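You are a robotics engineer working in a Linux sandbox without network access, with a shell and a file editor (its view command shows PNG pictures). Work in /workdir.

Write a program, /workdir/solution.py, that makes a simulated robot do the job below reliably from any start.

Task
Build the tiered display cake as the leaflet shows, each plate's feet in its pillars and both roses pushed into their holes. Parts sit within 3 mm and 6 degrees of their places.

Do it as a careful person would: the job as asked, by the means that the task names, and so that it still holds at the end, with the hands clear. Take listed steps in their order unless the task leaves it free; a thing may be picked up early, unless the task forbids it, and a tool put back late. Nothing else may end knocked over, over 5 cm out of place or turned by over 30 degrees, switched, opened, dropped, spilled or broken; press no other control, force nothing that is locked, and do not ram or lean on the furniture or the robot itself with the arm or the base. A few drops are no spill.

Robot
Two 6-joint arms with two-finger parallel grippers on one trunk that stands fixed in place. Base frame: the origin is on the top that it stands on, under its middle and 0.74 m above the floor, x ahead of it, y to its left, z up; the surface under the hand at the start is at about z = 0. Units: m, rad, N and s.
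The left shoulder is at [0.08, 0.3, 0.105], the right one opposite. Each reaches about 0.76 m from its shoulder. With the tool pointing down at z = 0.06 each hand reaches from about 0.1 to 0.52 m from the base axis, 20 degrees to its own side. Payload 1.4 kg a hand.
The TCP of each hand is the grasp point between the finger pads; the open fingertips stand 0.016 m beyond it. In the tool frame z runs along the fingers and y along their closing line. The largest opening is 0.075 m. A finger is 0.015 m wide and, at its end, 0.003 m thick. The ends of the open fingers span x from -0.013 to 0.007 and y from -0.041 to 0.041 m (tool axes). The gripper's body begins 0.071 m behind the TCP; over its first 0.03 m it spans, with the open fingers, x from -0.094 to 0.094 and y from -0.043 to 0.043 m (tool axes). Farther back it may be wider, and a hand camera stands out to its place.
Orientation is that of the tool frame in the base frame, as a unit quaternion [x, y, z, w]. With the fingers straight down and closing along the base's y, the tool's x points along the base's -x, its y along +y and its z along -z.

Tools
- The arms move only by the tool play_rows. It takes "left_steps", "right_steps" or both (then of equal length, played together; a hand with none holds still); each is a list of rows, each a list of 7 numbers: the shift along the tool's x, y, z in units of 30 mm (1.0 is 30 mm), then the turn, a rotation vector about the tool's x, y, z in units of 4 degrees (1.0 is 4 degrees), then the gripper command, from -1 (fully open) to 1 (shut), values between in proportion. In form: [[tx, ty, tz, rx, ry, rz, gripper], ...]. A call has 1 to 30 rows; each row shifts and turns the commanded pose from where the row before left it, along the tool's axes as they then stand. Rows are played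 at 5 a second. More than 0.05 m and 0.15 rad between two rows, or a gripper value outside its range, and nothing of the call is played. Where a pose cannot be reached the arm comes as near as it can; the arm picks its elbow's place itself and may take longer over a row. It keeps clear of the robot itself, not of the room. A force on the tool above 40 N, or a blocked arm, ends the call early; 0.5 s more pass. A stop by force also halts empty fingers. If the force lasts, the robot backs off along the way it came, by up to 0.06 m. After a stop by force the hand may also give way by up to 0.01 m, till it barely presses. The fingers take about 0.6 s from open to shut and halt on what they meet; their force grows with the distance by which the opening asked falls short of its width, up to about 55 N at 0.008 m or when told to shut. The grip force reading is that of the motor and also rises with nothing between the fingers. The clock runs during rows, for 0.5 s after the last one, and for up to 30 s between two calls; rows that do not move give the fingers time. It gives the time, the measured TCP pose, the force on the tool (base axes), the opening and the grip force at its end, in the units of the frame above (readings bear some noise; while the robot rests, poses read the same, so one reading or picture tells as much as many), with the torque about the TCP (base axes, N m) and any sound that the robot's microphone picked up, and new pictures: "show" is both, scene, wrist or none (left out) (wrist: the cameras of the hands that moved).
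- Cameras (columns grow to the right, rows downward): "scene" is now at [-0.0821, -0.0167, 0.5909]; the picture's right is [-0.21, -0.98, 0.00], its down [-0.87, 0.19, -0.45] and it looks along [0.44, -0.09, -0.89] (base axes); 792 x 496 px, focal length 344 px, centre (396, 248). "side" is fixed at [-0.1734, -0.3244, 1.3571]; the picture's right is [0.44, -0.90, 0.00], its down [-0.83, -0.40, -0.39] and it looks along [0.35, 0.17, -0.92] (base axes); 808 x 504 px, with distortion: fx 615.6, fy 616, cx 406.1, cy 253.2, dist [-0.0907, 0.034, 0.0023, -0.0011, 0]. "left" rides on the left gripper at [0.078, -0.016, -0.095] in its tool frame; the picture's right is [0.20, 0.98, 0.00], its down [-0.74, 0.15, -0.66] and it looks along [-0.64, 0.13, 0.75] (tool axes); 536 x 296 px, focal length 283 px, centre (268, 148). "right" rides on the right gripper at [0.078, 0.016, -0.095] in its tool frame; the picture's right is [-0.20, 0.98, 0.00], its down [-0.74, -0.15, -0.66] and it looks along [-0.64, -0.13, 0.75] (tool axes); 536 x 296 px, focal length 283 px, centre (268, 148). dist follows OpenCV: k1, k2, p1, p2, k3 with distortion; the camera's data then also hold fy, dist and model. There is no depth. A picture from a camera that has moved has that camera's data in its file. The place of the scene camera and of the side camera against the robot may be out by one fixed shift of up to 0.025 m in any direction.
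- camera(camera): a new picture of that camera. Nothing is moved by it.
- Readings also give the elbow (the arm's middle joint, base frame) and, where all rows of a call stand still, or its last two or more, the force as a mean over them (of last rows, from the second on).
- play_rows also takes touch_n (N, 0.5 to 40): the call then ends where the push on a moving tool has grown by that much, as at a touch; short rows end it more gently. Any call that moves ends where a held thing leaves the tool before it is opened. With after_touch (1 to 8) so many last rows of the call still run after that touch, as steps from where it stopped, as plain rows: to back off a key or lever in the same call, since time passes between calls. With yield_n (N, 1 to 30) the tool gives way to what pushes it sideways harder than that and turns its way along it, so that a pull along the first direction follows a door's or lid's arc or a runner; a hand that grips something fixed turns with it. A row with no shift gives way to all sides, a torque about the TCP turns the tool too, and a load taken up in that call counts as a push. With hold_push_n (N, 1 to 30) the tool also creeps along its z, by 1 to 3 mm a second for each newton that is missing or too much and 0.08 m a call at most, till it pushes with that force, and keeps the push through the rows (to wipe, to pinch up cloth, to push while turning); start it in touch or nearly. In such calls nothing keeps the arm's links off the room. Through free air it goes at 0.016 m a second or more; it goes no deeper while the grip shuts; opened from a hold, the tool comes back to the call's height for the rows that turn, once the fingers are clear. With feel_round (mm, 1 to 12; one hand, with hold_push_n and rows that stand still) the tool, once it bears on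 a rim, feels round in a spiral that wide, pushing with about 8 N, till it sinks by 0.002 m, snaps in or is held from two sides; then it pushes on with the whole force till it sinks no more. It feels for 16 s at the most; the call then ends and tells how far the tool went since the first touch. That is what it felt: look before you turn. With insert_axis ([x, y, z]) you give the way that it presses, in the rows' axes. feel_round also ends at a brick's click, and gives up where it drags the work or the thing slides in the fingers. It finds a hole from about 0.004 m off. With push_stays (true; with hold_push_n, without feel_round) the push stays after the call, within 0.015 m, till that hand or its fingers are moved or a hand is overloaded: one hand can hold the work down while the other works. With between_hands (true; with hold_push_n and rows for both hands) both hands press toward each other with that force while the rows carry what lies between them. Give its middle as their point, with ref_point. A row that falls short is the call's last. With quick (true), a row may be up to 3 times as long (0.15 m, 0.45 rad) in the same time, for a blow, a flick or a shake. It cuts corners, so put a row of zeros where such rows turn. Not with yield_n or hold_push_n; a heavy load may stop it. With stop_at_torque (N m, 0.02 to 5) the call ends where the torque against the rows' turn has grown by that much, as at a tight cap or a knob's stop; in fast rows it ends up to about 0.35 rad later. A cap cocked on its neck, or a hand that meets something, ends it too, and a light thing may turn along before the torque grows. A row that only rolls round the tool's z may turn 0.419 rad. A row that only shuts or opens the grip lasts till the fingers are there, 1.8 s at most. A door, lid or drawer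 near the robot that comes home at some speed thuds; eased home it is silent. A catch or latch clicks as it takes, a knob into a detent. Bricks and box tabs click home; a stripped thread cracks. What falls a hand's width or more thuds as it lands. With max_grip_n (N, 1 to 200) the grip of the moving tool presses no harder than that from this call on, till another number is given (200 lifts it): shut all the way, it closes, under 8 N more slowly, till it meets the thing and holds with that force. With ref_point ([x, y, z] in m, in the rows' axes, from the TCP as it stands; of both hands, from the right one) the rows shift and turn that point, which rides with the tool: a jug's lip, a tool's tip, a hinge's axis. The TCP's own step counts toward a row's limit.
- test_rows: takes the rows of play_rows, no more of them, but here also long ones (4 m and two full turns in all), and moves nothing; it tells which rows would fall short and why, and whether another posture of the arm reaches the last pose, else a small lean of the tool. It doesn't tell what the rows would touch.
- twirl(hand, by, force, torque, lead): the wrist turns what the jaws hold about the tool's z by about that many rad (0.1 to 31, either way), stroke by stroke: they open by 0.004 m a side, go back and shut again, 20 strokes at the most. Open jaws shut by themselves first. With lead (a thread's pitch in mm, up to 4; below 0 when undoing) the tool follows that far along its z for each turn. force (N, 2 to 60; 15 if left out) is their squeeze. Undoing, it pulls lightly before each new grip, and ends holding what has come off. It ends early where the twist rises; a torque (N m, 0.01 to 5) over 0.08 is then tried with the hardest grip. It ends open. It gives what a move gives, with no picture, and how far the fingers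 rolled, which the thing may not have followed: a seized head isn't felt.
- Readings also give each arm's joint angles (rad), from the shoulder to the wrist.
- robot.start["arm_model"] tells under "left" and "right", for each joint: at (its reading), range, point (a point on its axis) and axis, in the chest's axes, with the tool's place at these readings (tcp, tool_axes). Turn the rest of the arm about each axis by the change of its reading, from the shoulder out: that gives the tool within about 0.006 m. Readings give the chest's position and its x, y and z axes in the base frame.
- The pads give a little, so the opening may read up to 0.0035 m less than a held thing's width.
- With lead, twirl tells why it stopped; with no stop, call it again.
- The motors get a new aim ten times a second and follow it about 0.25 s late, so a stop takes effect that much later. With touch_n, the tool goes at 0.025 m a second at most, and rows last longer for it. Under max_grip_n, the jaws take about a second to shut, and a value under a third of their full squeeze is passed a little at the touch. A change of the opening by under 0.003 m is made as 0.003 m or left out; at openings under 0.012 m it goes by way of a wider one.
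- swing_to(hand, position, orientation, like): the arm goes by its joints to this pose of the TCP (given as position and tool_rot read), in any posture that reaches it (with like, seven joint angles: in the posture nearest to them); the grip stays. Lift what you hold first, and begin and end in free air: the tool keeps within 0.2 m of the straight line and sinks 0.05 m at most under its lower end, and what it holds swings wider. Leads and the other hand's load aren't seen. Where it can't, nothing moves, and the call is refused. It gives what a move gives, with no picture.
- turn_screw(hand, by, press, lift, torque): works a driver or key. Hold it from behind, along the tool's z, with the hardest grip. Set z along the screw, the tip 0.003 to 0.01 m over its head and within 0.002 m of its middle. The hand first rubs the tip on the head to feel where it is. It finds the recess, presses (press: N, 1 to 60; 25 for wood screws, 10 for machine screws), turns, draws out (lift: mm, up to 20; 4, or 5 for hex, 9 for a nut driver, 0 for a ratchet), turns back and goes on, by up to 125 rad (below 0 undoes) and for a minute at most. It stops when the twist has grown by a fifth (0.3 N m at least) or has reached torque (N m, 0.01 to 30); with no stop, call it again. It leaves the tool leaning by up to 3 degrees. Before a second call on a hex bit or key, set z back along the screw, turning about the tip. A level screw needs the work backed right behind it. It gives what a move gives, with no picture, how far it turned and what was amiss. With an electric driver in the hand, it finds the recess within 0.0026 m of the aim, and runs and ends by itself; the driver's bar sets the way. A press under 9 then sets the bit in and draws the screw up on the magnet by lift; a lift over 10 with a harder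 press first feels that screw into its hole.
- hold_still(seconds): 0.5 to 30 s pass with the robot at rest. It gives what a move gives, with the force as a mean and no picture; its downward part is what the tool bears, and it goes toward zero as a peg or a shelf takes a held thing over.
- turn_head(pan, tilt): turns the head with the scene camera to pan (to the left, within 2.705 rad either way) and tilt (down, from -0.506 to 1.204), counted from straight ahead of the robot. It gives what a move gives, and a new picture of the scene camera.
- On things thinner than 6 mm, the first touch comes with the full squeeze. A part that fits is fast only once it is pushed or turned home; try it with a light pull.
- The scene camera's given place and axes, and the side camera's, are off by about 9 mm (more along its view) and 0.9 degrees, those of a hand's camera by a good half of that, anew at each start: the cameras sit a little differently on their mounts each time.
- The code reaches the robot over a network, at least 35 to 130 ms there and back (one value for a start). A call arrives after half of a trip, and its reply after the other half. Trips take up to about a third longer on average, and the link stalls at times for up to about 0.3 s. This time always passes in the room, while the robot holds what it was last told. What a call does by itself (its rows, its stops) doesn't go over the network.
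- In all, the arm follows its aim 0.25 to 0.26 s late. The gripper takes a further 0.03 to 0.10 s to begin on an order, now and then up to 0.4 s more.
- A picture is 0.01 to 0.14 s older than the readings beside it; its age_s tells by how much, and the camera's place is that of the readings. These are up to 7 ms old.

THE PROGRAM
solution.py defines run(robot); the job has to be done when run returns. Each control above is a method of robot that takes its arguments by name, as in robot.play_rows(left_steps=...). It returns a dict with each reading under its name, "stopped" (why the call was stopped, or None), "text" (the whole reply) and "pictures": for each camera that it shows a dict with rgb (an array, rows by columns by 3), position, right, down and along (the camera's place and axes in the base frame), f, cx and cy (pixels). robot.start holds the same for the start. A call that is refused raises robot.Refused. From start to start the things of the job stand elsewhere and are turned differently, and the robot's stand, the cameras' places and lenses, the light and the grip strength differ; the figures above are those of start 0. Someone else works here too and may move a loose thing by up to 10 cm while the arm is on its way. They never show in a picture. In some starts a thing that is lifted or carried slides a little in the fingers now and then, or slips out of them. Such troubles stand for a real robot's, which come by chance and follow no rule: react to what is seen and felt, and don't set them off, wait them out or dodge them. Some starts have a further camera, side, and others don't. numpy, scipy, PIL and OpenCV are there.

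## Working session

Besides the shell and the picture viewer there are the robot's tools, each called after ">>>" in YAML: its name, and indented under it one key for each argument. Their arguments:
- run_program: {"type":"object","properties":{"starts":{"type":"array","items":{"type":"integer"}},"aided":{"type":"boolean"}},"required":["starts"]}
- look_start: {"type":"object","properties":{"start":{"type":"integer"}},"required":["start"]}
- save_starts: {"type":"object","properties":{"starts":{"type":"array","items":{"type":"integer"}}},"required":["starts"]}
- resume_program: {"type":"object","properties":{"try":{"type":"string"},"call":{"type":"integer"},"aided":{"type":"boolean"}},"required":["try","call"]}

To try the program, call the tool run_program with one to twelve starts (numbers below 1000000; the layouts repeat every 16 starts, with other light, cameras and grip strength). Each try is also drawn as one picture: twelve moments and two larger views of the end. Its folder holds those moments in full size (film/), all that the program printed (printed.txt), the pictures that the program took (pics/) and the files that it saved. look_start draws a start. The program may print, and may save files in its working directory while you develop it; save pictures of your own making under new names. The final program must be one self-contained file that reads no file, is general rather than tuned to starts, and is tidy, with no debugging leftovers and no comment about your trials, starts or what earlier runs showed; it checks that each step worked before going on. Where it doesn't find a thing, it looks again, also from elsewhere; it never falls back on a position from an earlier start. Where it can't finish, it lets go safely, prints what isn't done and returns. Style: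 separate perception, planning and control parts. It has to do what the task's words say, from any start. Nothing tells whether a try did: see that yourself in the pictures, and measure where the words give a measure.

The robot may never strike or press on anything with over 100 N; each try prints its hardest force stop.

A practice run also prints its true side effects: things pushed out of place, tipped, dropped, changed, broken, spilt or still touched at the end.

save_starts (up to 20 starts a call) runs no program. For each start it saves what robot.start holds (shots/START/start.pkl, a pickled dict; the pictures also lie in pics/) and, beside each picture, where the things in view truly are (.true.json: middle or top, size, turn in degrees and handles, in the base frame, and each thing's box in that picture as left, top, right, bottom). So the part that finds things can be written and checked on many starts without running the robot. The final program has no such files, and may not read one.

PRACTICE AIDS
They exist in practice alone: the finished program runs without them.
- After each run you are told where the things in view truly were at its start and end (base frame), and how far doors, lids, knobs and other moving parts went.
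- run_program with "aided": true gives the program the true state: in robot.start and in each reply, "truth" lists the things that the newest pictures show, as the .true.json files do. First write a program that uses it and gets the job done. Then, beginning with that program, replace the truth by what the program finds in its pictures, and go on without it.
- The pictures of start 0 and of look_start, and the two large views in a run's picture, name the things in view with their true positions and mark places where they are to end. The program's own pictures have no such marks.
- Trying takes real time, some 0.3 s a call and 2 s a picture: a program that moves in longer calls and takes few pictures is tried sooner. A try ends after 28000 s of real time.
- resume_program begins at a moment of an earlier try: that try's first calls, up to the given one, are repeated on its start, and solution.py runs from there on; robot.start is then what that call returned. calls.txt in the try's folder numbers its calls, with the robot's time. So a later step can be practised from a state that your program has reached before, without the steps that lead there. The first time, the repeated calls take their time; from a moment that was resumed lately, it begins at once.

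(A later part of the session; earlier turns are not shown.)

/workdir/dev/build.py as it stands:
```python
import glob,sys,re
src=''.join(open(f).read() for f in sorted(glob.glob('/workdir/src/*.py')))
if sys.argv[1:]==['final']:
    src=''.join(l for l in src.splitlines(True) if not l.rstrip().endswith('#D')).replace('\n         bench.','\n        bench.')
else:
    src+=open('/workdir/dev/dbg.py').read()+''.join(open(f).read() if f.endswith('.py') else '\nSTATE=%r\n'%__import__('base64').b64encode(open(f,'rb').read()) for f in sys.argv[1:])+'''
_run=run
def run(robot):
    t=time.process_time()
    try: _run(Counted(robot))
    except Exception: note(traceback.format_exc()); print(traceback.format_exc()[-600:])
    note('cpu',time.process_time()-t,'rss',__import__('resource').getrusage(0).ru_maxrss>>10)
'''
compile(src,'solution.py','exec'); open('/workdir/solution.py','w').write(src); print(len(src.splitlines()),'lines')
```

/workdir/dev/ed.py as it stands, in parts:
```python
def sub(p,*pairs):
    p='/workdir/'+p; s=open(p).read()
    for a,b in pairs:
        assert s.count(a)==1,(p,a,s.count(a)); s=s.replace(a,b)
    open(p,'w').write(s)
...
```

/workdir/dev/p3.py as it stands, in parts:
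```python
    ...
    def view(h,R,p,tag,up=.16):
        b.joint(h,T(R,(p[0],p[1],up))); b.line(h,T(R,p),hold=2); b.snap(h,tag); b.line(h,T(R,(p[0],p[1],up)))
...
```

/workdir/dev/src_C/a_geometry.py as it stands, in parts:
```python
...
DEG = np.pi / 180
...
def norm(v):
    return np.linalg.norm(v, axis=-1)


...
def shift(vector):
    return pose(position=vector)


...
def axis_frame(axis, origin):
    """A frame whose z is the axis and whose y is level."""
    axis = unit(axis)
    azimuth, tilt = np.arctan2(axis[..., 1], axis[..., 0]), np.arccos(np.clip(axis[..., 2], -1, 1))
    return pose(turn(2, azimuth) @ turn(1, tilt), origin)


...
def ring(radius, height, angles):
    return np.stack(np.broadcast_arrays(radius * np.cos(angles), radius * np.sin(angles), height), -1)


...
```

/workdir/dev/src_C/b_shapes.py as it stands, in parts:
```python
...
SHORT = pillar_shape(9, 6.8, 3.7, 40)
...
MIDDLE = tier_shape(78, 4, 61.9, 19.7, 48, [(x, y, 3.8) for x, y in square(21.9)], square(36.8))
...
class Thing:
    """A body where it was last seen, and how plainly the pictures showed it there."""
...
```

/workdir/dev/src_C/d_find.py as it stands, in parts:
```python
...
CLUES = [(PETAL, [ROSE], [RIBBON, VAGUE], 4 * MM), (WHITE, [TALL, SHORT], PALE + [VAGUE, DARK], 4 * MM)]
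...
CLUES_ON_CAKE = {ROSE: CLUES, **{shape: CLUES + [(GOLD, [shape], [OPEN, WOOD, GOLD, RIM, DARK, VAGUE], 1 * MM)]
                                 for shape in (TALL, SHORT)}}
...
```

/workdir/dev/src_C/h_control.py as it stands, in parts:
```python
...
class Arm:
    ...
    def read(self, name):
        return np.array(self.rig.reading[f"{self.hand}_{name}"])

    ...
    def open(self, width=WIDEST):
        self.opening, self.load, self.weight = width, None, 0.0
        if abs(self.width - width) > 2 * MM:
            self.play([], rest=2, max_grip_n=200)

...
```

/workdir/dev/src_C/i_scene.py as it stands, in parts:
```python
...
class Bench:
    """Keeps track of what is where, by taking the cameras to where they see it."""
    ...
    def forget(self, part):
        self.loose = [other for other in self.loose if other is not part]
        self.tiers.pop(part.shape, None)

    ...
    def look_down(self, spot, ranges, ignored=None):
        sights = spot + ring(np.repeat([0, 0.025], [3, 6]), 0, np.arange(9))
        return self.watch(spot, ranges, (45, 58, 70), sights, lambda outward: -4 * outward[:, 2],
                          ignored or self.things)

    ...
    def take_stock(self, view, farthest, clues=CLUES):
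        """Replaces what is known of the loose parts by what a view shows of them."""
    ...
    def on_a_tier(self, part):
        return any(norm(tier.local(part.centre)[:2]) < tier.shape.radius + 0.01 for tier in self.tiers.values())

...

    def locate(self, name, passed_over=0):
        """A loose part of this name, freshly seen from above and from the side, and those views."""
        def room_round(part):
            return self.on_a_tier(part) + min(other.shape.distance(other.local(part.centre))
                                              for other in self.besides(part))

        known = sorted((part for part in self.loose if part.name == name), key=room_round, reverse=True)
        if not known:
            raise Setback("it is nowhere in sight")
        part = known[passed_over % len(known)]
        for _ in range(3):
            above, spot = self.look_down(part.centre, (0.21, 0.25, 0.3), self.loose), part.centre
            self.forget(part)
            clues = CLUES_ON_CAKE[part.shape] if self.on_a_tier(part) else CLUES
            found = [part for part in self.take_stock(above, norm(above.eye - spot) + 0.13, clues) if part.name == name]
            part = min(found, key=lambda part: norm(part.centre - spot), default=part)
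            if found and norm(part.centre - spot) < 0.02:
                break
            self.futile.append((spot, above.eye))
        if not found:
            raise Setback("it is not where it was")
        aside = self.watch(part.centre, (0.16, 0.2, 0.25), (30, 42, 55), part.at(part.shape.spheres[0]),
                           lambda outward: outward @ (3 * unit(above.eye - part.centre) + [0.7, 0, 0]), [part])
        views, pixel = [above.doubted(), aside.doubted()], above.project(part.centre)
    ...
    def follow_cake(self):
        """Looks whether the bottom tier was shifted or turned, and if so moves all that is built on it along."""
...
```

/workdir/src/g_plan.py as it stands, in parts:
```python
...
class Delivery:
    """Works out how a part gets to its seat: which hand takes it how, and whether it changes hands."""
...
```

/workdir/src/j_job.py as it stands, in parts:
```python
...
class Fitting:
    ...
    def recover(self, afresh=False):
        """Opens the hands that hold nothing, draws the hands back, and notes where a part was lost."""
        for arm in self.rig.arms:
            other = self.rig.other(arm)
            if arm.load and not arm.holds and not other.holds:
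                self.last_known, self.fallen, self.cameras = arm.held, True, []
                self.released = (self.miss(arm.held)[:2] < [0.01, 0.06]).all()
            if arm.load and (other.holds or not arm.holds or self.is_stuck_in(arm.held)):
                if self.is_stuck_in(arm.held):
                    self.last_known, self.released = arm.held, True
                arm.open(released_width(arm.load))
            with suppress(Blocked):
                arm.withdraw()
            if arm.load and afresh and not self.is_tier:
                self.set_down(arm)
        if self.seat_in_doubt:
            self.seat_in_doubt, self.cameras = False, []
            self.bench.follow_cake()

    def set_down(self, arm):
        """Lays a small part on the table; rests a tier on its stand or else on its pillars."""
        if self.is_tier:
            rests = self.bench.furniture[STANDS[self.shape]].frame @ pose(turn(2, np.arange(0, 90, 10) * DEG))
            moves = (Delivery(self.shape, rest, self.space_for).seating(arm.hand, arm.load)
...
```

```bash
cd /workdir && grep -n "0.27[0-9]* *-0.36" runs/048_start74/log.txt | cut -c1-700 | head; grep -n "stock" runs/048_start74/log.txt | awk -F'<' '{print $1, NF-1}' | tr '\n' ';'; cat src/c_view.py | sed -n 1,241p
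```

```text
34:c68 stock [<pink rose [0.4362 0.1692 0.0123] tilt 54.2 az -178 s 0.90> <red rose [0.1759 0.1626 0.0189] tilt 0.0 az -14 s 0.92> <tall pillar [0.1033 0.0624 0.0307] tilt 0.3 az 1 s 0.69> <tall pillar [0.2477 0.0814 0.0107] tilt 89.7 az -142 s 0.67> <short pillar [0.2041 0.2676 0.0082] tilt 89.8 az -86 s 0.73> <tall pillar [0.4082 0.1085 0.0109] tilt 90.2 az -1 s 0.66> <short pillar [0.2314 0.1449 0.0083] tilt 89.6 az -129 s 0.65> <short pillar [0.1556 0.4351 0.0087] tilt 89.8 az -77 s 0.74> <tall pillar [0.3996 0.3804 0.0316] tilt 0.2 az 62 s 0.70> <short pillar [0.3175 0.4127 0.0079] tilt 90.8 az 101 s 0.68> <short pillar [ 0.2772 -0.3652  0.0551] tilt 90.0 az -28 s 0.46>]  #29
128:c248 stock [<red rose [0.1758 0.1626 0.0188] tilt 0.0 az -56 s 0.95> <tall pillar [0.2478 0.0814 0.0106] tilt 89.8 az -142 s 0.67> <short pillar [0.2041 0.2676 0.0082] tilt 89.9 az -86 s 0.73> <short pillar [0.2314 0.145  0.0084] tilt 89.6 az -129 s 0.66> <short pillar [0.1556 0.435  0.0087] tilt 89.8 az -77 s 0.72> <short pillar [0.3175 0.4127 0.0078] tilt 90.7 az 101 s 0.68> <short pillar [ 0.2773 -0.3654  0.0552] tilt 90.0 az -27 s 0.44>]  #78
34:c68 stock [ 11;36:c70 stock [ 2;65:c121 stock [ 3;84:c158 stock [ 1;109:c215 stock [ 2;128:c248 stock [ 7;129:c251 stock [ 3;154:c304 stock []  #92 0;156:c306 stock []  #93 0;158:c308 stock []  #94 0;160:c310 stock []  #95 0;163:c313 stock []  #96 0;165:c315 stock []  #97 0;167:c317 stock []  #98 0;169:c319 stock []  #99 0;171:c321 stock []  #100 0;173:c323 stock []  #101 0;175:c325 stock []  #102 0;177:c329 stock []  #103 0;179:c331 stock []  #104 0;181:c335 stock []  #105 0;183:c339 stock []  #106 0;185:c343 stock []  #107 0;

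# ======================================================================================
# Perception
# ======================================================================================

def ramp(x, low, high):
    return np.clip((x - low) / (high - low), 0, 1)


class Bulk:
    """The robot's own body as something that blocks the view."""

    def __init__(self, postures):
        """postures: an (ArmModel, joints, finger opening) for each arm."""
        self.centres = np.concatenate([arm.spheres(q, width)[arm.round] for arm, q, width in postures])
        self.radii = np.concatenate([arm.radii[arm.round] for arm, _, _ in postures])
        self.hands = [(inverse(arm.tool(q)), arm.hand_solids(width)) for arm, q, width in postures]

    def hides(self, eye, points):
        rays, towards = unit(points - eye), self.centres - eye
        along = rays @ towards.T
        hidden = (((towards ** 2).sum(1) - along ** 2 < self.radii ** 2) & (along > 1.5 * self.radii)
                  & (along < norm(points - eye)[:, None])).any(1)
        for back, solids in self.hands:
            speed = np.einsum("spk,nk->nsp", solids[..., :3], (points - eye) @ back[:3, :3].T) + 1e-12
            crossing = (solids[..., 3] - solids[..., :3] @ apply(back, eye[None])[0]) / speed
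            enter, leave = np.where(speed < 0, crossing, 0).max(2), np.where(speed > 0, crossing, 1).min(2)
            hidden |= (enter < leave).any(1)
        return hidden


class View:
    """One picture, the camera that took it, and how like each material its pixels are."""

    def __init__(self, picture, frame, bulk, balance=(0.0, 0.0)):
        self.rgb, self.frame, self.bulk, self.balance = picture["rgb"], frame, bulk, balance
        self.focal = picture["f"]
        self.middle = np.array([picture["cx"], picture["cy"]]) - 0.5
        self.size = np.array(self.rgb.shape[1::-1])
        self.slack = 0.02 * MM

    def placed(self, frame, slack=0.02 * MM):
        """The same picture from a corrected camera pose; slack is how far it may still misplace things."""
        view = copy(self)
        view.frame, view.slack = frame, slack
        return view

    def doubted(self, slack=1 * MM):
        return self.placed(self.frame, slack)

    @property
    def eye(self):
        return self.frame[:3, 3]

    def project(self, points):
        local = (points - self.eye) @ self.frame[:3, :3]
        return self.focal * local[..., :2] / np.maximum(local[..., 2:], 1e-3) + self.middle

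    def rays(self, pixels):
        flat = (np.asarray(pixels, float) - self.middle) / self.focal
        return unit(np.concatenate([flat, np.ones_like(flat[..., :1])], -1)) @ self.frame[:3, :3].T

    def on_level(self, pixels, height):
        rays = self.rays(pixels)
        return self.eye + rays * (height - self.eye[2]) / np.minimum(rays[..., 2:], -1e-3)

    def pixel_size(self, point):
        return max((point - self.eye) @ self.frame[:3, 2], 0.02) / self.focal

    def shows(self, points, things=(), border=4):
        """Which points are in the picture and hidden by neither the robot nor the things."""
        pixels = self.project(points)
        seen = ((pixels > border) & (pixels < self.size - 1 - border)).all(1) & ~self.bulk.hides(self.eye, points)
        rays, distance = unit(points - self.eye), norm(points - self.eye)
        for thing in things:
            near = seen & (norm(np.cross(thing.centre - self.eye, rays)) < thing.shape.reach)
            if near.any():
                seen[near] = thing.cast(self.eye, rays[near])[0] > distance[near] - 1 * MM
        return seen

    @cached_property
    def colour(self):
        return cv2.GaussianBlur(self.rgb.astype(np.float32), (0, 0), 0.7)

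    @cached_property
    def hue(self):
        """Tint (green to red, the same in light and shade) and warmth (blue to yellow)."""
        red, green, blue = np.log(self.colour + 4).transpose(2, 0, 1)
        return red - 1.5 * green + 0.5 * blue - self.balance[0], green - blue - self.balance[1]

    def table_balance(self):
        """This camera's colour cast, judged by the table top, which fills most of a view."""
        tint, warmth = self.hue
        table = (warmth < 0.42) & (self.colour[..., 1] > 50)
        table &= tint < np.percentile(tint[table], 20) + 0.07
        return float(np.median(tint[table])) + 0.22, float(np.median(warmth[table])) - 0.26

    @cached_property
    def contrast(self):
        """Brightness and two colour differences, weighted so that colour edges count too."""
        return cv2.transform(self.colour, np.array([[0.33, 0.34, 0.33], [2.0, -3.0, 1.0], [0.4, 0.4, -0.8]]))

    @cached_property
    def likeness(self):
        tint, warmth = self.hue
        light = self.colour.max(2)
        around = cv2.blur(cv2.dilate(light, np.ones((21, 21), np.uint8)), (9, 9))
        maps = np.zeros((VAGUE,) + light.shape, np.float32)
        untinted = ramp(tint, -0.15, -0.07) * ramp(tint, 0.26, 0.14) * ramp(light, 35, 75)
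        maps[PALE] = np.maximum(untinted * ramp(warmth, 0.56, 0.4), ramp(self.colour.min(2), 175, 205))
        maps[CREAM] = np.maximum(maps[CREAM], untinted * ramp(warmth, 0.7, 0.5))
        maps[[GOLD, RIM]] = ramp(warmth, 0.33, 0.52) * ramp(tint, 0.25, 0.1) * ramp(light, 25, 55)
        maps[[RIBBON, PETAL]] = ramp(tint, 0.15, 0.38) * ramp(warmth - 0.5 * tint, 0.4, 0.2)
        maps[DARK] = ramp(light / (around + 1), 0.8, 0.5)
        maps[WOOD] = ramp(warmth, 0.35, 0.5) * ramp(tint, 0.0, 0.08)
        maps[LEAF] = (1 - maps[PETAL]) * (1 - maps[WHITE])
        maps[SHADE] = 0.7
        return maps

    def like(self, materials, pixels):
        column, row = np.moveaxis(np.clip(np.rint(pixels).astype(int), 0, self.size - 1), -1, 0)
        return self.likeness[materials, row, column]


class Outline:
    """The edges that a thing should show in a view."""

    def __init__(self, thing, view, others=(), spacing=3.0):
        size = view.pixel_size(thing.centre)
        points, across, before, beyond = thing.shape.edges(thing.local(view.eye), spacing * size)
        points, across = apply(thing.frame, points), across @ thing.frame[:3, :3].T
        seen = view.shows(points, others)
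        self.view, self.share = view, seen.sum() / max(len(seen), 1)
        self.points, self.before, self.beyond = points[seen], before[seen], beyond[seen]
        self.pixels = view.project(self.points)
        self.ragged = (self.before == PETAL) & (self.beyond == OPEN)
        self.stands_out = np.ones(len(self.points))
        rays, pale = unit(self.points - view.eye), np.isin(self.before, PALE)
        for other in others:
            ahead = pale & (norm(np.cross(other.centre - view.eye, rays)) < other.shape.reach)
            if ahead.any():
                self.stands_out[ahead] *= ~np.isin(other.cast(view.eye, rays[ahead])[1], PALE)
        self.normals = unit(across[seen] @ view.frame[:3, :2])

    def agreement(self, pixels, step=1.6):
        """How well the colours on both sides suit each edge, were it at these pixels."""
        aside, before, beyond = step * self.normals[:, None], self.before[:, None], self.beyond[:, None]
        outside = self.view.like(np.where(beyond == OPEN, before, beyond), pixels + aside)
        return (self.view.like(before, pixels - aside)
                * np.where(beyond == OPEN, 1 - 0.7 * outside * self.stands_out[:, None], outside))

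    def best_shift(self, reach, stride=2):
        """The shift in the picture at which the colours agree best, and how well they do."""
        steps = stride * np.arange(-(reach // stride), reach // stride + 1)
        shifts = np.c_[tuple(grid(steps, steps))]
        scores = self.agreement(self.pixels[:, None] + shifts, max(1.6, stride)).mean(0)
        best = np.argmax(scores - 0.02 * (norm(shifts) / reach) ** 2)
        return shifts[best], scores[best]

    def measure(self, reach):
        """For each edge, how far along its normal the picture has it, and how plainly."""
        offsets = np.arange(-reach - 1, reach + 1.01, 0.5)
        pixels = self.pixels[:, None] + offsets[:, None] * self.normals[:, None]
        along = (self.normals[:, ::-1] * [1, -1])[:, None]
        colours = sum(cv2.remap(self.view.contrast, (pixels + side * along).astype(np.float32), None,
                                cv2.INTER_CUBIC, borderMode=cv2.BORDER_REPLICATE) for side in (-0.7, 0.7)) / 2
        slope = norm(np.gradient(colours, 0.5, axis=1))
        left, middle, right = slope[:, :-2], slope[:, 1:-1], slope[:, 2:]
        plain = middle ** 2 / (middle ** 2 + 7.0 ** 2) * (0.1 + 0.9 * self.agreement(pixels[:, 1:-1]))
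        plain *= (middle >= left) & (middle > right)
        pick = np.arange(len(plain)), np.argmax(
            plain * middle ** 0.25 * np.exp(-0.5 * (offsets[1:-1] / reach) ** 2), 1)
        fine = np.clip((right - left)[pick] / (2 * (2 * middle - left - right)[pick] + 1e-6), -1, 1)
        return offsets[1:-1][pick[1]] + 0.5 * fine, plain[pick]


def near(frame, metres, radians, axes=np.eye(3)):
    """A belief that a pose is about this one, give or take so much along and about the axes."""
    spread = np.r_[np.broadcast_to(metres, 3), np.broadcast_to(radians, 3)]
    return lambda other: (gap(frame, other).reshape(2, 3) @ axes).ravel() / spread


def slide(thing, view, reach, others=(), normal=UP):
    """The thing moved within a plane, by up to reach, to where its colours agree best."""
    outline = Outline(thing, view, others, spacing=5)
    if len(outline.points) < 8:
        return replace(thing, score=0.0)
    pixels = max(int(reach / view.pixel_size(thing.centre)), 2)
    moved, score = outline.best_shift(pixels, max(pixels // 12, 1 + (pixels > 4)))
    ray = view.rays(view.project(thing.centre) + moved)
    centre = view.eye + ray * ((thing.centre - view.eye) @ normal) / (ray @ normal)
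    return replace(thing, frame=shift(centre - thing.centre) @ thing.frame, score=score)


def fit(thing, views, belief, others=(), reaches=(6, 4, 2.5, 2)):
    """Refines a thing's pose until its edges lie on those in the views.

    belief gives the scaled errors of a pose by what was known before. Each view may have faults: a shift,
    a widened outline and a wrong scale. The result's score tells how plainly the views show the thing there.
    """
    frame, faults = thing.frame, np.zeros((len(views), 4))
    firmness = 1 / np.ravel([[view.slack / view.pixel_size(thing.centre)] * 2 + [0.1, 0.1 * MM / thing.shape.reach]
                             for view in views])
    for reach in reaches:
        rows, misses, plainness, spreads = [np.zeros((0, 6 + faults.size))], [[]], [[]], [[]]
        outlines = [Outline(replace(thing, frame=frame), view, others) for view in views]
        counts = [len(outline.points) for outline in outlines]
        for n, (view, outline) in enumerate(zip(views, outlines)):
            if not counts[n]:
                continue
            by_faults = np.zeros((len(outline.points),) + faults.shape)
            by_faults[:, n] = np.c_[outline.normals, outline.beyond == OPEN,
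                                    ((outline.pixels - outline.pixels.mean(0)) * outline.normals).sum(1)]
            outline.pixels = outline.pixels + (by_faults[:, n] @ faults[n])[:, None] * outline.normals
            local = (outline.points - view.eye) @ view.frame[:3, :3]
            slope = np.c_[outline.normals, -(outline.normals * local[:, :2]).sum(1) / local[:, 2]]
            slope = view.focal * slope / local[:, 2:] @ view.frame[:3, :3].T
            rows.append(np.c_[slope, np.cross(outline.points - frame[:3, 3], slope), by_faults.reshape(len(slope), -1)])
            miss, plain = outline.measure(reach)
            misses.append(miss)
            plainness.append(plain)
            spreads.append(0.7 + outline.ragged * 1.5 * MM / view.pixel_size(thing.centre))
        rows, misses, plainness, spreads = (np.concatenate(x) for x in (rows, misses, plainness, spreads))
        if len(rows) < 12:
            return replace(thing, score=0.0, marks=[np.zeros(0)] * len(views))
        doubt = belief(frame)
        doubt_rows = np.array([belief(nudge(frame, d)) - doubt for d in 1e-5 * np.eye(6)]).T / 1e-5
        known = np.diag(np.r_[np.ones(6), firmness ** 2])
        known[:6, :6] += doubt_rows.T @ doubt_rows
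        pull = -np.r_[doubt_rows.T @ doubt, firmness ** 2 * faults.ravel()]
        left = misses
        for scale in reach * np.array([0.7, 0.4, 0.3]):
            weights = plainness / (1 + (left / scale) ** 2) / spreads ** 2
            information = rows.T @ (weights[:, None] * rows) + known
            step = np.linalg.solve(information, rows.T @ (weights * misses) + pull)
            left = misses - rows @ step
        frame, faults = nudge(frame, step[:6]), faults + step[6:].reshape(faults.shape)
    marks = plainness * np.exp(-0.5 * (left / 1.2) ** 2)
    return replace(thing, frame=frame, score=float(marks.mean()), marks=np.split(marks, np.cumsum(counts)[:-1]),
                   covariance=np.linalg.inv(information)[:6, :6])
```

```bash
cd /workdir && python3 - <<'EOF'
exec(open('/workdir/dev/ed.py').read())
sub('src/i_scene.py',('''    def locate(self, name, passed_over=0):''','''    def look_again(self, part):
        """Replaces a loose part by what a view from above shows round its place; gives those parts and the view."""
        above = self.look_down(part.centre, (0.21, 0.25, 0.3), self.loose)
        self.forget(part)
        clues = CLUES_ON_CAKE[part.shape] if self.on_a_tier(part) else CLUES
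        return self.take_stock(above, norm(above.eye - part.centre) + 0.13, clues), above

    def weed_out(self, spared):
        """Looks closely at the loose parts that were seen only faintly: a glint may have been taken for one."""
        for part in [part for part in self.loose if part.score < 0.56 and part is not spared]:
            if part in self.loose:
                with suppress(Blocked):
                    self.look_again(part)

    def locate(self, name, passed_over=0):'''),
('''            above, spot = self.look_down(part.centre, (0.21, 0.25, 0.3), self.loose), part.centre
            self.forget(part)
            clues = CLUES_ON_CAKE[part.shape] if self.on_a_tier(part) else CLUES
            found = [part for part in self.take_stock(above, norm(above.eye - spot) + 0.13, clues) if part.name == name]
''','''            spot = part.centre
            found, above = self.look_again(part)
            found = [part for part in found if part.name == name]
'''))
sub('src/j_job.py',('''            self.bench.follow_cake()

''','''            self.bench.follow_cake()
        if afresh:
            self.cameras = []
            self.bench.weed_out(self.last_known)

'''))
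EOF
cat > dev/hack_ghost.py <<'EOF'

_search=Bench.search
def _s(self,*a,**k):
    _search(self,*a,**k)
    if not getattr(self,'ghosted',0):
        self.ghosted=1
        c=self.tiers[MIDDLE].centre*[1,1,0]+[-0.012,-0.066,0.055]
        self.loose.append(Thing(SHORT,axis_frame(ring(1,0,-28*DEG),c)@shift(-SHORT.middle),'short pillar',0.45))
Bench.search=_s
EOF
cat > dev/hack_pitch.py <<'EOF'

_rim=rim_holds
_picking=Delivery.picking
def picking(self,part):
    if not self.is_tier: return _picking(self,part)
    d,h=self.dislikes,self.holds
    self.holds=[replace(x,dislike=x.dislike+(0 if n%3==2 else 20)) for n,x in enumerate(h)]
    self.dislikes=np.array([[x.dislike] for x in self.holds])
    onward=self.onward
    def on(*a):
        keep=self.dislikes; self.dislikes=d
        try: return onward(*a)
        finally: self.dislikes=keep
    self.onward=on
    return _picking(self,part)
Delivery.picking=picking
EOF
python3 dev/build.py dev/hack_ghost.py dev/hack_pitch.py; grep -n "SETBACK" runs/048_start8[23]/log.txt | cut -c1-200
```

```text
2528 lines
runs/048_start82/log.txt:152:c265 SETBACK it does not sit in its place  
runs/048_start82/log.txt:163:c306 SETBACK the right hand cannot get to it  
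runs/048_start82/log.txt:169:c330 SETBACK the right hand did not get hold of it  
runs/048_start82/log.txt:238:c488 SETBACK the left arm's move ended early: out of reach  
runs/048_start83/log.txt:263:c578 SETBACK the pictures do not show how it lies in the hand  
runs/048_start83/log.txt:282:c605 SETBACK a straight move of the right arm leaves its reach  
runs/048_start83/log.txt:296:c627 SETBACK the pictures do not show how it lies in the hand  
```

>>> run_program:
  starts: [74,7,11,5]
  aided: true

```text
start 74: the program ran to its end; ended at 1329 s after 648 calls; force stops 0; side effects: none; picture: runs/049_start74/film.png
truly, at the start (base frame, m): middle cake tier middle [0.29, -0.3, 0.063], turned -90.0 degrees; top cake tier middle [0.455, -0.305, 0.06], turned -90.0 degrees; tall pillar middle [0.103, 0.061, 0.032], turned -42.0 degrees; short pillar middle [0.154, 0.433, 0.009], turned 15.0 degrees; tall pillar middle [0.408, 0.108, 0.011], turned -92.0 degrees; short pillar middle [0.203, 0.266, 0.009], turned 4.0 degrees; tall pillar middle [0.247, 0.08, 0.011], turned 126.0 degrees; short pillar middle [0.231, 0.144, 0.009], turned -39.0 degrees; tall pillar middle [0.398, 0.38, 0.032], turned -130.0 degrees; short pillar middle [0.316, 0.41, 0.009], turned -170.0 degrees; pink sugar rose middle [0.42, 0.166, 0.019], turned 85.0 degrees; red sugar rose middle [0.175, 0.161, 0.019], turned 126.0 degrees; leaflet middle [0.561, 0.204, 0.133], turned -89.0 degrees; bottom cake tier middle [0.31, -0.05, 0.032], turned -90.0 degrees
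truly, at the end (base frame, m): middle cake tier middle [0.311, -0.05, 0.135], turned -90.0 degrees; top cake tier middle [0.311, -0.05, 0.22], turned -91.0 degrees; tall pillar middle [0.347, -0.086, 0.083], turned -3.0 degrees; short pillar middle [0.333, -0.071, 0.176], turned -17.0 degrees; tall pillar middle [0.347, -0.013, 0.083], turned -78.0 degrees; short pillar middle [0.289, -0.071, 0.176], turned -1.0 degrees; tall pillar middle [0.273, -0.013, 0.083], turned -83.0 degrees; short pillar middle [0.289, -0.027, 0.176], turned -9.0 degrees; tall pillar middle [0.273, -0.086, 0.083], turned 113.0 degrees; short pillar middle [0.333, -0.028, 0.176], turned 0.0 degrees; pink sugar rose middle [0.31, -0.05, 0.07], turned -131.0 degrees; red sugar rose middle [0.311, -0.051, 0.25], turned 95.0 degrees; leaflet middle [0.561, 0.204, 0.133], turned -89.0 degrees; bottom cake tier middle [0.31, -0.05, 0.032], turned -90.0 degrees
pink rose: it is no longer where it was

start 7: the program ran to its end; ended at 1406 s after 708 calls; force stops 0; side effects: none; picture: runs/049_start7/film.png
truly, at the start (base frame, m): middle cake tier middle [0.29, -0.3, 0.063], turned -90.0 degrees; top cake tier middle [0.455, -0.305, 0.06], turned -90.0 degrees; tall pillar middle [0.421, 0.132, 0.032], turned 97.0 degrees; short pillar middle [0.201, 0.188, 0.009], turned 178.0 degrees; tall pillar middle [0.156, 0.184, 0.032], turned -37.0 degrees; short pillar middle [0.148, 0.28, 0.009], turned -130.0 degrees; tall pillar middle [0.421, 0.295, 0.011], turned -104.0 degrees; short pillar middle [0.438, 0.342, 0.009], turned 163.0 degrees; tall pillar middle [0.425, 0.201, 0.032], turned 160.0 degrees; short pillar middle [0.168, 0.109, 0.009], turned -86.0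 degrees; pink sugar rose middle [0.249, 0.461, 0.019], turned -154.0 degrees; red sugar rose middle [0.406, 0.269, 0.013], turned -156.0 degrees; leaflet middle [0.59, 0.172, 0.133], turned -84.0 degrees; bottom cake tier middle [0.31, -0.05, 0.032], turned -90.0 degrees
truly, at the end (base frame, m): middle cake tier middle [0.31, -0.05, 0.135], turned -90.0 degrees; top cake tier middle [0.311, -0.051, 0.22], turned -89.0 degrees; tall pillar middle [0.346, -0.087, 0.083], turned 58.0 degrees; short pillar middle [0.289, -0.073, 0.176], turned 0.0 degrees; tall pillar middle [0.274, -0.087, 0.083], turned 12.0 degrees; short pillar middle [0.332, -0.072, 0.176], turned 32.0 degrees; tall pillar middle [0.273, -0.014, 0.083], turned 178.0 degrees; short pillar middle [0.288, -0.028, 0.176], turned -1.0 degrees; tall pillar middle [0.347, -0.013, 0.083], turned 65.0 degrees; short pillar middle [0.332, -0.029, 0.176], turned -10.0 degrees; pink sugar rose middle [0.31, -0.05, 0.07], turned 56.0 degrees; red sugar rose middle [0.311, -0.05, 0.25], turned -96.0 degrees; leaflet middle [0.59, 0.172, 0.133], turned -84.0 degrees; bottom cake tier middle [0.31, -0.05, 0.032], turned -90.0 degrees
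short pillar: it is no longer where it was

start 11: the program ran to its end; ended at 1302 s after 651 calls; force stops 0; side effects: none; picture: runs/049_start11/film.png
truly, at the start (base frame, m): middle cake tier middle [0.29, -0.3, 0.063], turned -90.0 degrees; top cake tier middle [0.455, -0.305, 0.06], turned -90.0 degrees; tall pillar middle [0.424, 0.193, 0.032], turned 142.0 degrees; short pillar middle [0.479, 0.415, 0.009], turned -136.0 degrees; tall pillar middle [0.396, 0.136, 0.032], turned 122.0 degrees; short pillar middle [0.164, 0.08, 0.009], turned -171.0 degrees; tall pillar middle [0.189, 0.405, 0.032], turned -1.0 degrees; short pillar middle [0.363, 0.448, 0.009], turned 176.0 degrees; tall pillar middle [0.234, 0.269, 0.032], turned 133.0 degrees; short pillar middle [0.39, 0.265, 0.009], turned 119.0 degrees; pink sugar rose middle [0.419, 0.328, 0.019], turned -34.0 degrees; red sugar rose middle [0.134, 0.002, 0.019], turned -139.0 degrees; leaflet middle [0.582, 0.143, 0.133], turned -82.0 degrees; bottom cake tier middle [0.31, -0.05, 0.032], turned -90.0 degrees
truly, at the end (base frame, m): middle cake tier middle [0.31, -0.049, 0.135], turned -90.0 degrees; top cake tier middle [0.31, -0.049, 0.22], turned -90.0 degrees; tall pillar middle [0.347, -0.013, 0.083], turned 122.0 degrees; short pillar middle [0.332, -0.026, 0.176], turned -10.0 degrees; tall pillar middle [0.273, -0.086, 0.083], turned 83.0 degrees; short pillar middle [0.288, -0.071, 0.176], turned 166.0 degrees; tall pillar middle [0.347, -0.086, 0.083], turned -61.0 degrees; short pillar middle [0.332, -0.07, 0.176], turned -20.0 degrees; tall pillar middle [0.273, -0.013, 0.083], turned -7.0 degrees; short pillar middle [0.288, -0.027, 0.176],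 turned 61.0 degrees; red sugar rose middle [0.309, -0.049, 0.25], turned -120.0 degrees; bottom cake tier middle [0.31, -0.05, 0.032], turned -90.0 degrees; leaflet middle [0.582, 0.143, 0.133], turned -82.0 degrees

start 5: the program ran to its end; ended at 1389 s after 676 calls; force stops 0; side effects: none; picture: runs/049_start5/film.png
truly, at the start (base frame, m): middle cake tier middle [0.29, -0.5, 0.063], turned -90.0 degrees; top cake tier middle [0.455, -0.505, 0.06], turned -90.0 degrees; tall pillar middle [0.197, 0.114, 0.032], turned -85.0 degrees; short pillar middle [0.139, -0.032, 0.009], turned -143.0 degrees; tall pillar middle [0.127, 0.128, 0.032], turned -76.0 degrees; short pillar middle [0.422, -0.072, 0.009], turned 96.0 degrees; tall pillar middle [0.194, -0.085, 0.032], turned 91.0 degrees; short pillar middle [0.413, 0.014, 0.009], turned -5.0 degrees; tall pillar middle [0.451, 0.115, 0.032], turned 84.0 degrees; short pillar middle [0.244, -0.021, 0.009], turned 9.0 degrees; pink sugar rose middle [0.203, 0.239, 0.019], turned -154.0 degrees; red sugar rose middle [0.472, -0.411, 0.019], turned 115.0 degrees; bottom cake tier middle [0.31, -0.25, 0.032], turned -90.0 degrees; leaflet middle [0.589, 0.042, 0.133], turned -92.0 degrees
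truly, at the end (base frame, m): middle cake tier middle [0.309, -0.251, 0.135], turned -90.0 degrees; top cake tier middle [0.31, -0.249, 0.22], turned -90.0 degrees; tall pillar middle [0.347, -0.213, 0.083], turned -55.0 degrees; short pillar middle [0.332, -0.272, 0.176], turned 130.0 degrees; tall pillar middle [0.346, -0.287, 0.083], turned -26.0 degrees; short pillar middle [0.332, -0.228, 0.176], turned 170.0 degrees; tall pillar middle [0.273, -0.287, 0.083], turned 111.0 degrees; short pillar middle [0.288, -0.272, 0.176], turned 50.0 degrees; tall pillar middle [0.273, -0.213, 0.083], turned -23.0 degrees; short pillar middle [0.288, -0.228, 0.176], turned -180.0 degrees; pink sugar rose middle [0.31, -0.25, 0.07], turned -154.0 degrees; red sugar rose middle [0.31, -0.249, 0.25], turned -116.0 degrees; bottom cake tier middle [0.31, -0.25, 0.032], turned -90.0 degrees
```

```bash
cd /workdir; for r in 74 7 11 5; do echo == $r; awk '/checkpoint 5 /,/checkpoint 6 /' runs/049_start$r/log.txt | grep -E "pick|gripped|held|onward|SETB|check " | cut -c1-210; done; sed -n 135,175p runs/048_start82/log.txt | cut -c1-260
```

```text
== 74
c319 pick right 14.8 0.026 [ 0.7411  0.6633 -0.104 ] [ 0.      0.9945 -0.1045  0.074  -0.002   0.0002] 
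c331 gripped 0.0037 
c335 onward left 4.4 True [ 0.1606 -0.987   0.    ] [ 0.4438 -0.2669  0.1626] 
c342 held < [ 0.3763 -0.2977  0.1831] tilt 0.5 az 138 s 0.57> [ 2.462  -0.2621  1.298  -0.4218 -0.2624 -0.4246] TRUE middle cake tier [0.377, -0.299, 0.183] tilt 0 yaw -101.0 [0.69 0.42]  #97 #98
c347 held < [ 0.3759 -0.2986  0.1823] tilt 0.7 az 171 s 0.47> [-0.3144 -0.8594 -0.7636  0.1829 -0.3443  3.0032] TRUE middle cake tier [0.377, -0.299, 0.183] tilt 0 yaw -101.0 [0.36 0.54]  #99 #100
c357 gripped 0.0037 
c361 onward left 0.093 False [ 0.3388 -0.9408  0.    ] [ 0.3719 -0.0062  0.116 ] 
c369 held < [ 0.3103 -0.0492  0.1711] tilt 0.6 az -137 s 0.56> [-0.0673 -0.2188  0.4621  0.3996 -0.3861 -2.0943] TRUE middle cake tier [0.31, -0.049, 0.171] tilt 0 yaw -93.0 [0.63 0.51]  #101 #102
c377 held < [ 0.3105 -0.0511  0.1449] tilt 0.3 az 170 s 0.52> [ 0.1313 -1.236  -0.3931  0.0071  0.0187 -0.9488] TRUE middle cake tier [0.31, -0.049, 0.145] tilt 0 yaw -90.0 [0.52]  #103
c381 held < [ 0.3098 -0.0495  0.1458] tilt 0.4 az 173 s 0.50> [-0.2161 -0.1687 -0.5006  0.1142 -0.0527  0.1964] TRUE middle cake tier [0.31, -0.047, 0.146] tilt 0 yaw -90.0 [0.5]  #104
c387 check < [ 0.3101 -0.051   0.1342] tilt 0.1 az -102 s 0.60> [ 1.4303 -0.2986  0.1375] TRUE middle cake tier [0.31, -0.049, 0.135] tilt 0 yaw -90.0 [0.6]  #105
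== 7
c289 pick right 11.6 0.026 [ 0.7063  0.7002 -0.1042] [ 0.      0.9945 -0.1045  0.074  -0.002   0.0002] 
c298 gripped 0.0034 
c301 onward left 4.3 True [ 0.1261 -0.992   0.    ] [ 0.4449 -0.2693  0.1626] 
c307 held < [ 0.3669 -0.2976  0.1837] tilt 0.8 az 137 s 0.45> [-7.9285 -0.0719  2.1304 -0.5982 -0.6958  0.4564] TRUE middle cake tier [0.365, -0.297, 0.183] tilt 1 yaw -101.0 [0.52 0.38]  #89 #90
c307 onward left 4.19 True [ 0.3376 -0.9413  0.    ] [ 0.5135 -0.2323  0.1342] 
c317 held < [ 0.4435 -0.2574  0.1519] tilt 0.1 az -21 s 0.50> [-0.5081  0.2306 -0.2439  0.0863 -0.0508 -0.2709] TRUE middle cake tier [0.442, -0.257, 0.151] tilt 0 yaw -81.0 [0.6 0.4]  #91 #92
c323 held < [ 0.4431 -0.2571  0.1515] tilt 1.2 az -69 s 0.24> [-0.4872  0.667  -0.286   1.0325  0.2918 -0.0015] TRUE middle cake tier [0.442, -0.257, 0.151] tilt 0 yaw -81.0 [0.18 0.31]  #93 #94
c330 gripped 0.0036 
c334 onward left 0 False [ 0.1755 -0.9845  0.    ] [ 0.3831 -0.0387  0.116 ] 
c344 held < [ 0.3107 -0.0519  0.1699] tilt 0.6 az -171 s 0.60> [-0.4006 -0.6776 -0.335   0.2742 -0.5048  0.0425] TRUE middle cake tier [0.31, -0.05, 0.17] tilt 1 yaw -90.0 [0.69 0.52]  #95 #96
c349 held < [ 0.3114 -0.0521  0.146 ] tilt 0.4 az 157 s 0.59> [ 0.7522 -0.3014 -0.0917  0.046  -0.0278 -0.2783] TRUE middle cake tier [0.31, -0.05, 0.146] tilt 0 yaw -90.0 [0.59]  #97
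c355 check < [ 0.3108 -0.0518  0.1344] tilt 0.1 az -37 s 0.65> [ 0.0894 -0.0994  0.1167] TRUE middle cake tier [0.31, -0.05, 0.135] tilt 0 yaw -90.0 [0.65]  #98
== 11
c271 pick right 11.4 0.026 [ 0.7141  0.692  -0.1054] [ 0.      0.9945 -0.1045  0.074  -0.002   0.0002] 
c286 gripped 0.0034 
c289 onward left 4.3 True [ 0.1261 -0.992   0.    ] [ 0.4449 -0.2693  0.1626] 
c296 held < [ 0.373  -0.2978  0.1827] tilt 0.5 az 165 s 0.59> [-0.6675 -0.3178  1.3227 -0.3785 -0.3746 -0.0015] TRUE middle cake tier [0.373, -0.298, 0.182] tilt 1 yaw -100.0 [0.66 0.52]  #85 #86
c307 held < [ 0.3748 -0.2992  0.1813] tilt 0.5 az 148 s 0.42> [ 1.7322 -1.4572 -1.3788 -0.1432  0.0454 -0.0012] TRUE middle cake tier [0.373, -0.298, 0.182] tilt 1 yaw -100.0 [0.3  0.48]  #87 #88
c315 gripped 0.0034 
c319 onward left 0 False [ 0.3084 -0.9512  0.    ] [ 0.3743 -0.0095  0.116 ] 
c327 held < [ 0.3094 -0.0513  0.1697] tilt 0.7 az -108 s 0.61> [-1.0829  0.3826 -0.2641  0.492  -0.392   0.5651] TRUE middle cake tier [0.309, -0.05, 0.169] tilt 1 yaw -89.0 [0.71 0.51]  #89 #90
c331 held < [ 0.3103 -0.0523  0.1449] tilt 0.2 az 174 s 0.50> [-0.5757 -1.6488 -0.5665 -0.0942  0.0587 -0.5092] TRUE middle cake tier [0.31, -0.05, 0.145] tilt 0 yaw -90.0 [0.5]  #91
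c335 held < [ 0.3103 -0.051   0.1465] tilt 0.5 az 135 s 0.50> [-0.2163 -0.3214  0.2435 -0.1344 -0.106  -0.5362] TRUE middle cake tier [0.31, -0.048, 0.147] tilt 0 yaw -90.0 [0.5]  #92
c341 check < [ 0.3105 -0.0523  0.1344] tilt 0.1 az 102 s 0.58> [ 1.3058 -0.1266  0.0582] TRUE middle cake tier [0.31, -0.049, 0.135] tilt 0 yaw -90.0 [0.58]  #93
== 5
c291 pick right 12.7 0.026 [ 0.9478 -0.3012 -0.1045] [ 0.      0.9945 -0.1045  0.0674  0.0021  0.0389] 
c303 gripped 0.0036 
c305 onward left 4.4 True [ 0.9786 -0.2058  0.    ] [0.3213 0.0889 0.1722] 
c319 held < [0.336  0.16   0.1884] tilt 0.8 az 166 s 0.59> [-0.3508 -1.5358 -2.2438 -0.3252 -0.4521 -1.099 ] TRUE middle cake tier [0.338, 0.163, 0.191] tilt 1 yaw 24.0 [0.67 0.52]  #89 #90
c324 held < [0.3353 0.1616 0.187 ] tilt 1.3 az 133 s 0.39> [-0.6748  1.3445 -1.4553 -0.7956 -0.0777  4.1132] TRUE middle cake tier [0.338, 0.163, 0.191] tilt 1 yaw 24.0 [0.21 0.55]  #91 #92
c329 gripped 0.0036 
c333 onward left 0.237 False [-0.5844 -0.8115  0.    ] [ 0.2523 -0.2081  0.116 ] 
c348 held < [ 0.3085 -0.2511  0.1715] tilt 0.3 az 12 s 0.68> [-3.1974 -0.3868  0.7609  0.1069  0.3366  1.353 ] TRUE middle cake tier [0.308, -0.251, 0.172] tilt 1 yaw -89.0 [0.76 0.61]  #93 #94
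c358 held < [ 0.3116 -0.2506  0.1476] tilt 0.3 az 83 s 0.63> [-0.033  -0.1429  0.0346 -0.0483  0.1249 -0.4301] TRUE middle cake tier [0.311, -0.25, 0.148] tilt 0 yaw -90.0 [0.63]  #95
c365 check < [ 0.3105 -0.2497  0.1345] tilt 0.2 az 99 s 0.71> [ 1.146  -0.0179  0.162 ] TRUE middle cake tier [0.31, -0.249, 0.135] tilt 0 yaw -90.0 [0.71]  #96
c249 aimed 1.94 1.37 
c250 lowered 0.00716 [-0.1164  0.2726 -7.087   0.7014  0.4318  0.3413] 
c251 pressed 2 0.00651 [ 0.7097 -0.0615 -6.5142  0.1151 -0.1063  0.1897] 
c252 pressed 4 0.00586 [ 1.1316  0.0435 -5.8772  0.2942 -0.2351  0.37  ] 
c253 pressed 6 0.00476 [ 1.8168  0.1981 -4.8177  0.155  -0.6226  0.3382] 
c258 anchor 0.699 [ 0.177  -0.2283 -0.2543 -0.0458 -0.1216 -0.    ] 
c258 anchor 0.86 [ 0.3526  0.0848 -0.3066 -0.2029  0.152   0.1602] 
c258 check <tall pillar [ 0.2746 -0.1856  0.0808] tilt 2.1 az 53 s 0.24> [ 1.2441 -1.6503  2.0727] TRUE tall pillar [0.292, -0.192, 0.074] tilt 89 yaw 80.0 [ nan 0.24]  #84 #85
c262 anchor 0.699 [ 0.177  -0.2283 -0.2543 -0.0458 -0.1216 -0.    ] 
c262 anchor 0.86 [ 0.3526  0.0848 -0.3066 -0.2029  0.152   0.1602] 
c262 anchor 0.672 [-0.4579  0.2573  0.6962  0.0212  0.1055 -0.0096] 
c262 check <tall pillar [ 0.2746 -0.1848  0.0813] tilt 3.5 az -50 s 0.18> [ 3.2555 -1.1421  3.5326] TRUE tall pillar [0.292, -0.192, 0.074] tilt 89 yaw 80.0 [ nan 0.22 0.14]  #86 #87 #88
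c265 anchor 0.699 [ 0.177  -0.2283 -0.2543 -0.0458 -0.1216 -0.    ] 
c265 anchor 0.86 [ 0.3526  0.0848 -0.3066 -0.2029  0.152   0.1602] 
c265 anchor 0.672 [-0.4579  0.2573  0.6962  0.0212  0.1055 -0.0096] 
c265 anchor 0.678 [ 0.4239  0.5379 -0.4045  0.1515  0.1944  0.0108] 
c265 check <tall pillar [ 0.2726 -0.1886  0.081 ] tilt 4.8 az 26 s 0.16> [ 3.1001 -1.4246  4.7991] TRUE tall pillar [0.292, -0.192, 0.074] tilt 89 yaw 80.0 [ nan 0.27 0.16 0.09]  #89 #90 #91 #92
c265 SETBACK it does not sit in its place  
c267 stock [<tall pillar [ 0.2906 -0.1912  0.0759] tilt 90.9 az -14 s 0.54>]  #93
c270 stock [<red rose [ 0.1365 -0.0892  0.0188] tilt 0.0 az 111 s 0.53> <short pillar [0.2165 0.0249 0.0089] tilt 90.2 az 87 s 0.44> <tall pillar [ 0.2928 -0.1916  0.0742] tilt 90.9 az -15 s 0.62>]  #94
c273 located <tall pillar [ 0.2928 -0.1916  0.0742] tilt 90.9 az -15 s 0.62> <tall pillar [ 0.2925 -0.1925  0.074 ] tilt 90.0 az -15 s 0.58> TRUE tall pillar [0.292, -0.192, 0.074] tilt 89 yaw 80.0  #95 #96
c273 pick left 6.89 0.038 [ 0.9061 -0.2488 -0.3422] [-0.342  -0.      0.9397  0.0154 -0.     -0.0353] 
c279 hover <tall pillar [ 0.2917 -0.1933  0.0729] tilt 90.1 az -16 s 0.56> 0.586 TRUE tall pillar [0.292, -0.192, 0.074] tilt 89 yaw 80.0  #97
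c283 closing [-0.1529 -0.4508  0.2558 -0.0845 -0.0851 -0.2848] 
c284 gripped 0.0188 
c285 onward right 6.63 True [-0.5385  0.8083 -0.2379] [0.302  0.1054 0.1394] 
c293 held <tall pillar [0.278  0.1295 0.1401] tilt 89.8 az -41 s 0.58> [-1.0649 -0.9874  0.4193 -1.0988 -1.2342  3.1353] TRUE tall pillar [0.278, 0.13, 0.141] tilt 90 yaw 49.0 [0.54 0.62 0.61]  #98 #99 #100
c301 held <tall pillar [0.2788 0.1314 0.1393] tilt 90.2 az -40 s 0.51> [ 0.6847  1.7645 -0.6712  0.2733  0.3265  0.7094] TRUE tall pillar [0.278, 0.13, 0.141] tilt 90 yaw 49.0 [0.68 0.45]  #101 #102
c306 SETBACK the right hand cannot get to it  
c307 onward right 16.6 True [-0.2892  0.8289 -0.4788] [0.3002 0.1053 0.1411] 
c315 held <tall pillar [0.2785 0.1288 0.1403] tilt 92.2 az -42 s 0.54> [-0.703  -1.8618  1.1976  0.1777  0.1703  0.6538] TRUE tall pillar [0.278, 0.129, 0.141] tilt 92 yaw 45.0 [0.44 0.63 0.66]  #103 #104 #105
c320 held <tall pillar [0.2791 0.1296 0.1394] tilt 91.0 az -44 s 0.53> [ 0.837   1.1106 -1.2507 -0.7925 -0.8088 -1.2105] TRUE tall pillar [0.278, 0.129, 0.141] tilt 92 yaw 45.0 [0.74 0.46]  #106 #107
c328 closing [ 0.4668 -0.4664 -0.5472 -0.1905 -0.0277 -0.0527] 
c329 gripped 0.0309 
c330 SETBACK the right hand did not get hold of it  
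c339 stock [<tall pillar [0.2345 0.3401 0.0117] tilt 90.4 az -64 s 0.75>]  #108
c341 located <tall pillar [0.2345 0.3401 0.0117] tilt 90.4 az -64 s 0.75> <tall pillar [0.2346 0.3411 0.0109] tilt 91.5 az -63 s 0.64> TRUE tall pillar [0.236, 0.343, 0.011] tilt 92 yaw 23.0  #109 #110
c341 pick left 0.0766 0.038 [-0.0909  0.1779 -0.9799] [-0.9848  0.     -0.1736  0.0443  0.      0.0148] 
c345 hover <tall pillar [0.2351 0.3418 0.0102] tilt 92.6 az -63 s 0.58> 0.523 TRUE tall pillar [0.236, 0.343, 0.011] tilt 92 yaw 23.0  #111
c347 closing [-0.4851  0.7987  0.0442  0.048   0.3362  0.1688] 
c348 gripped 0.0188 
```

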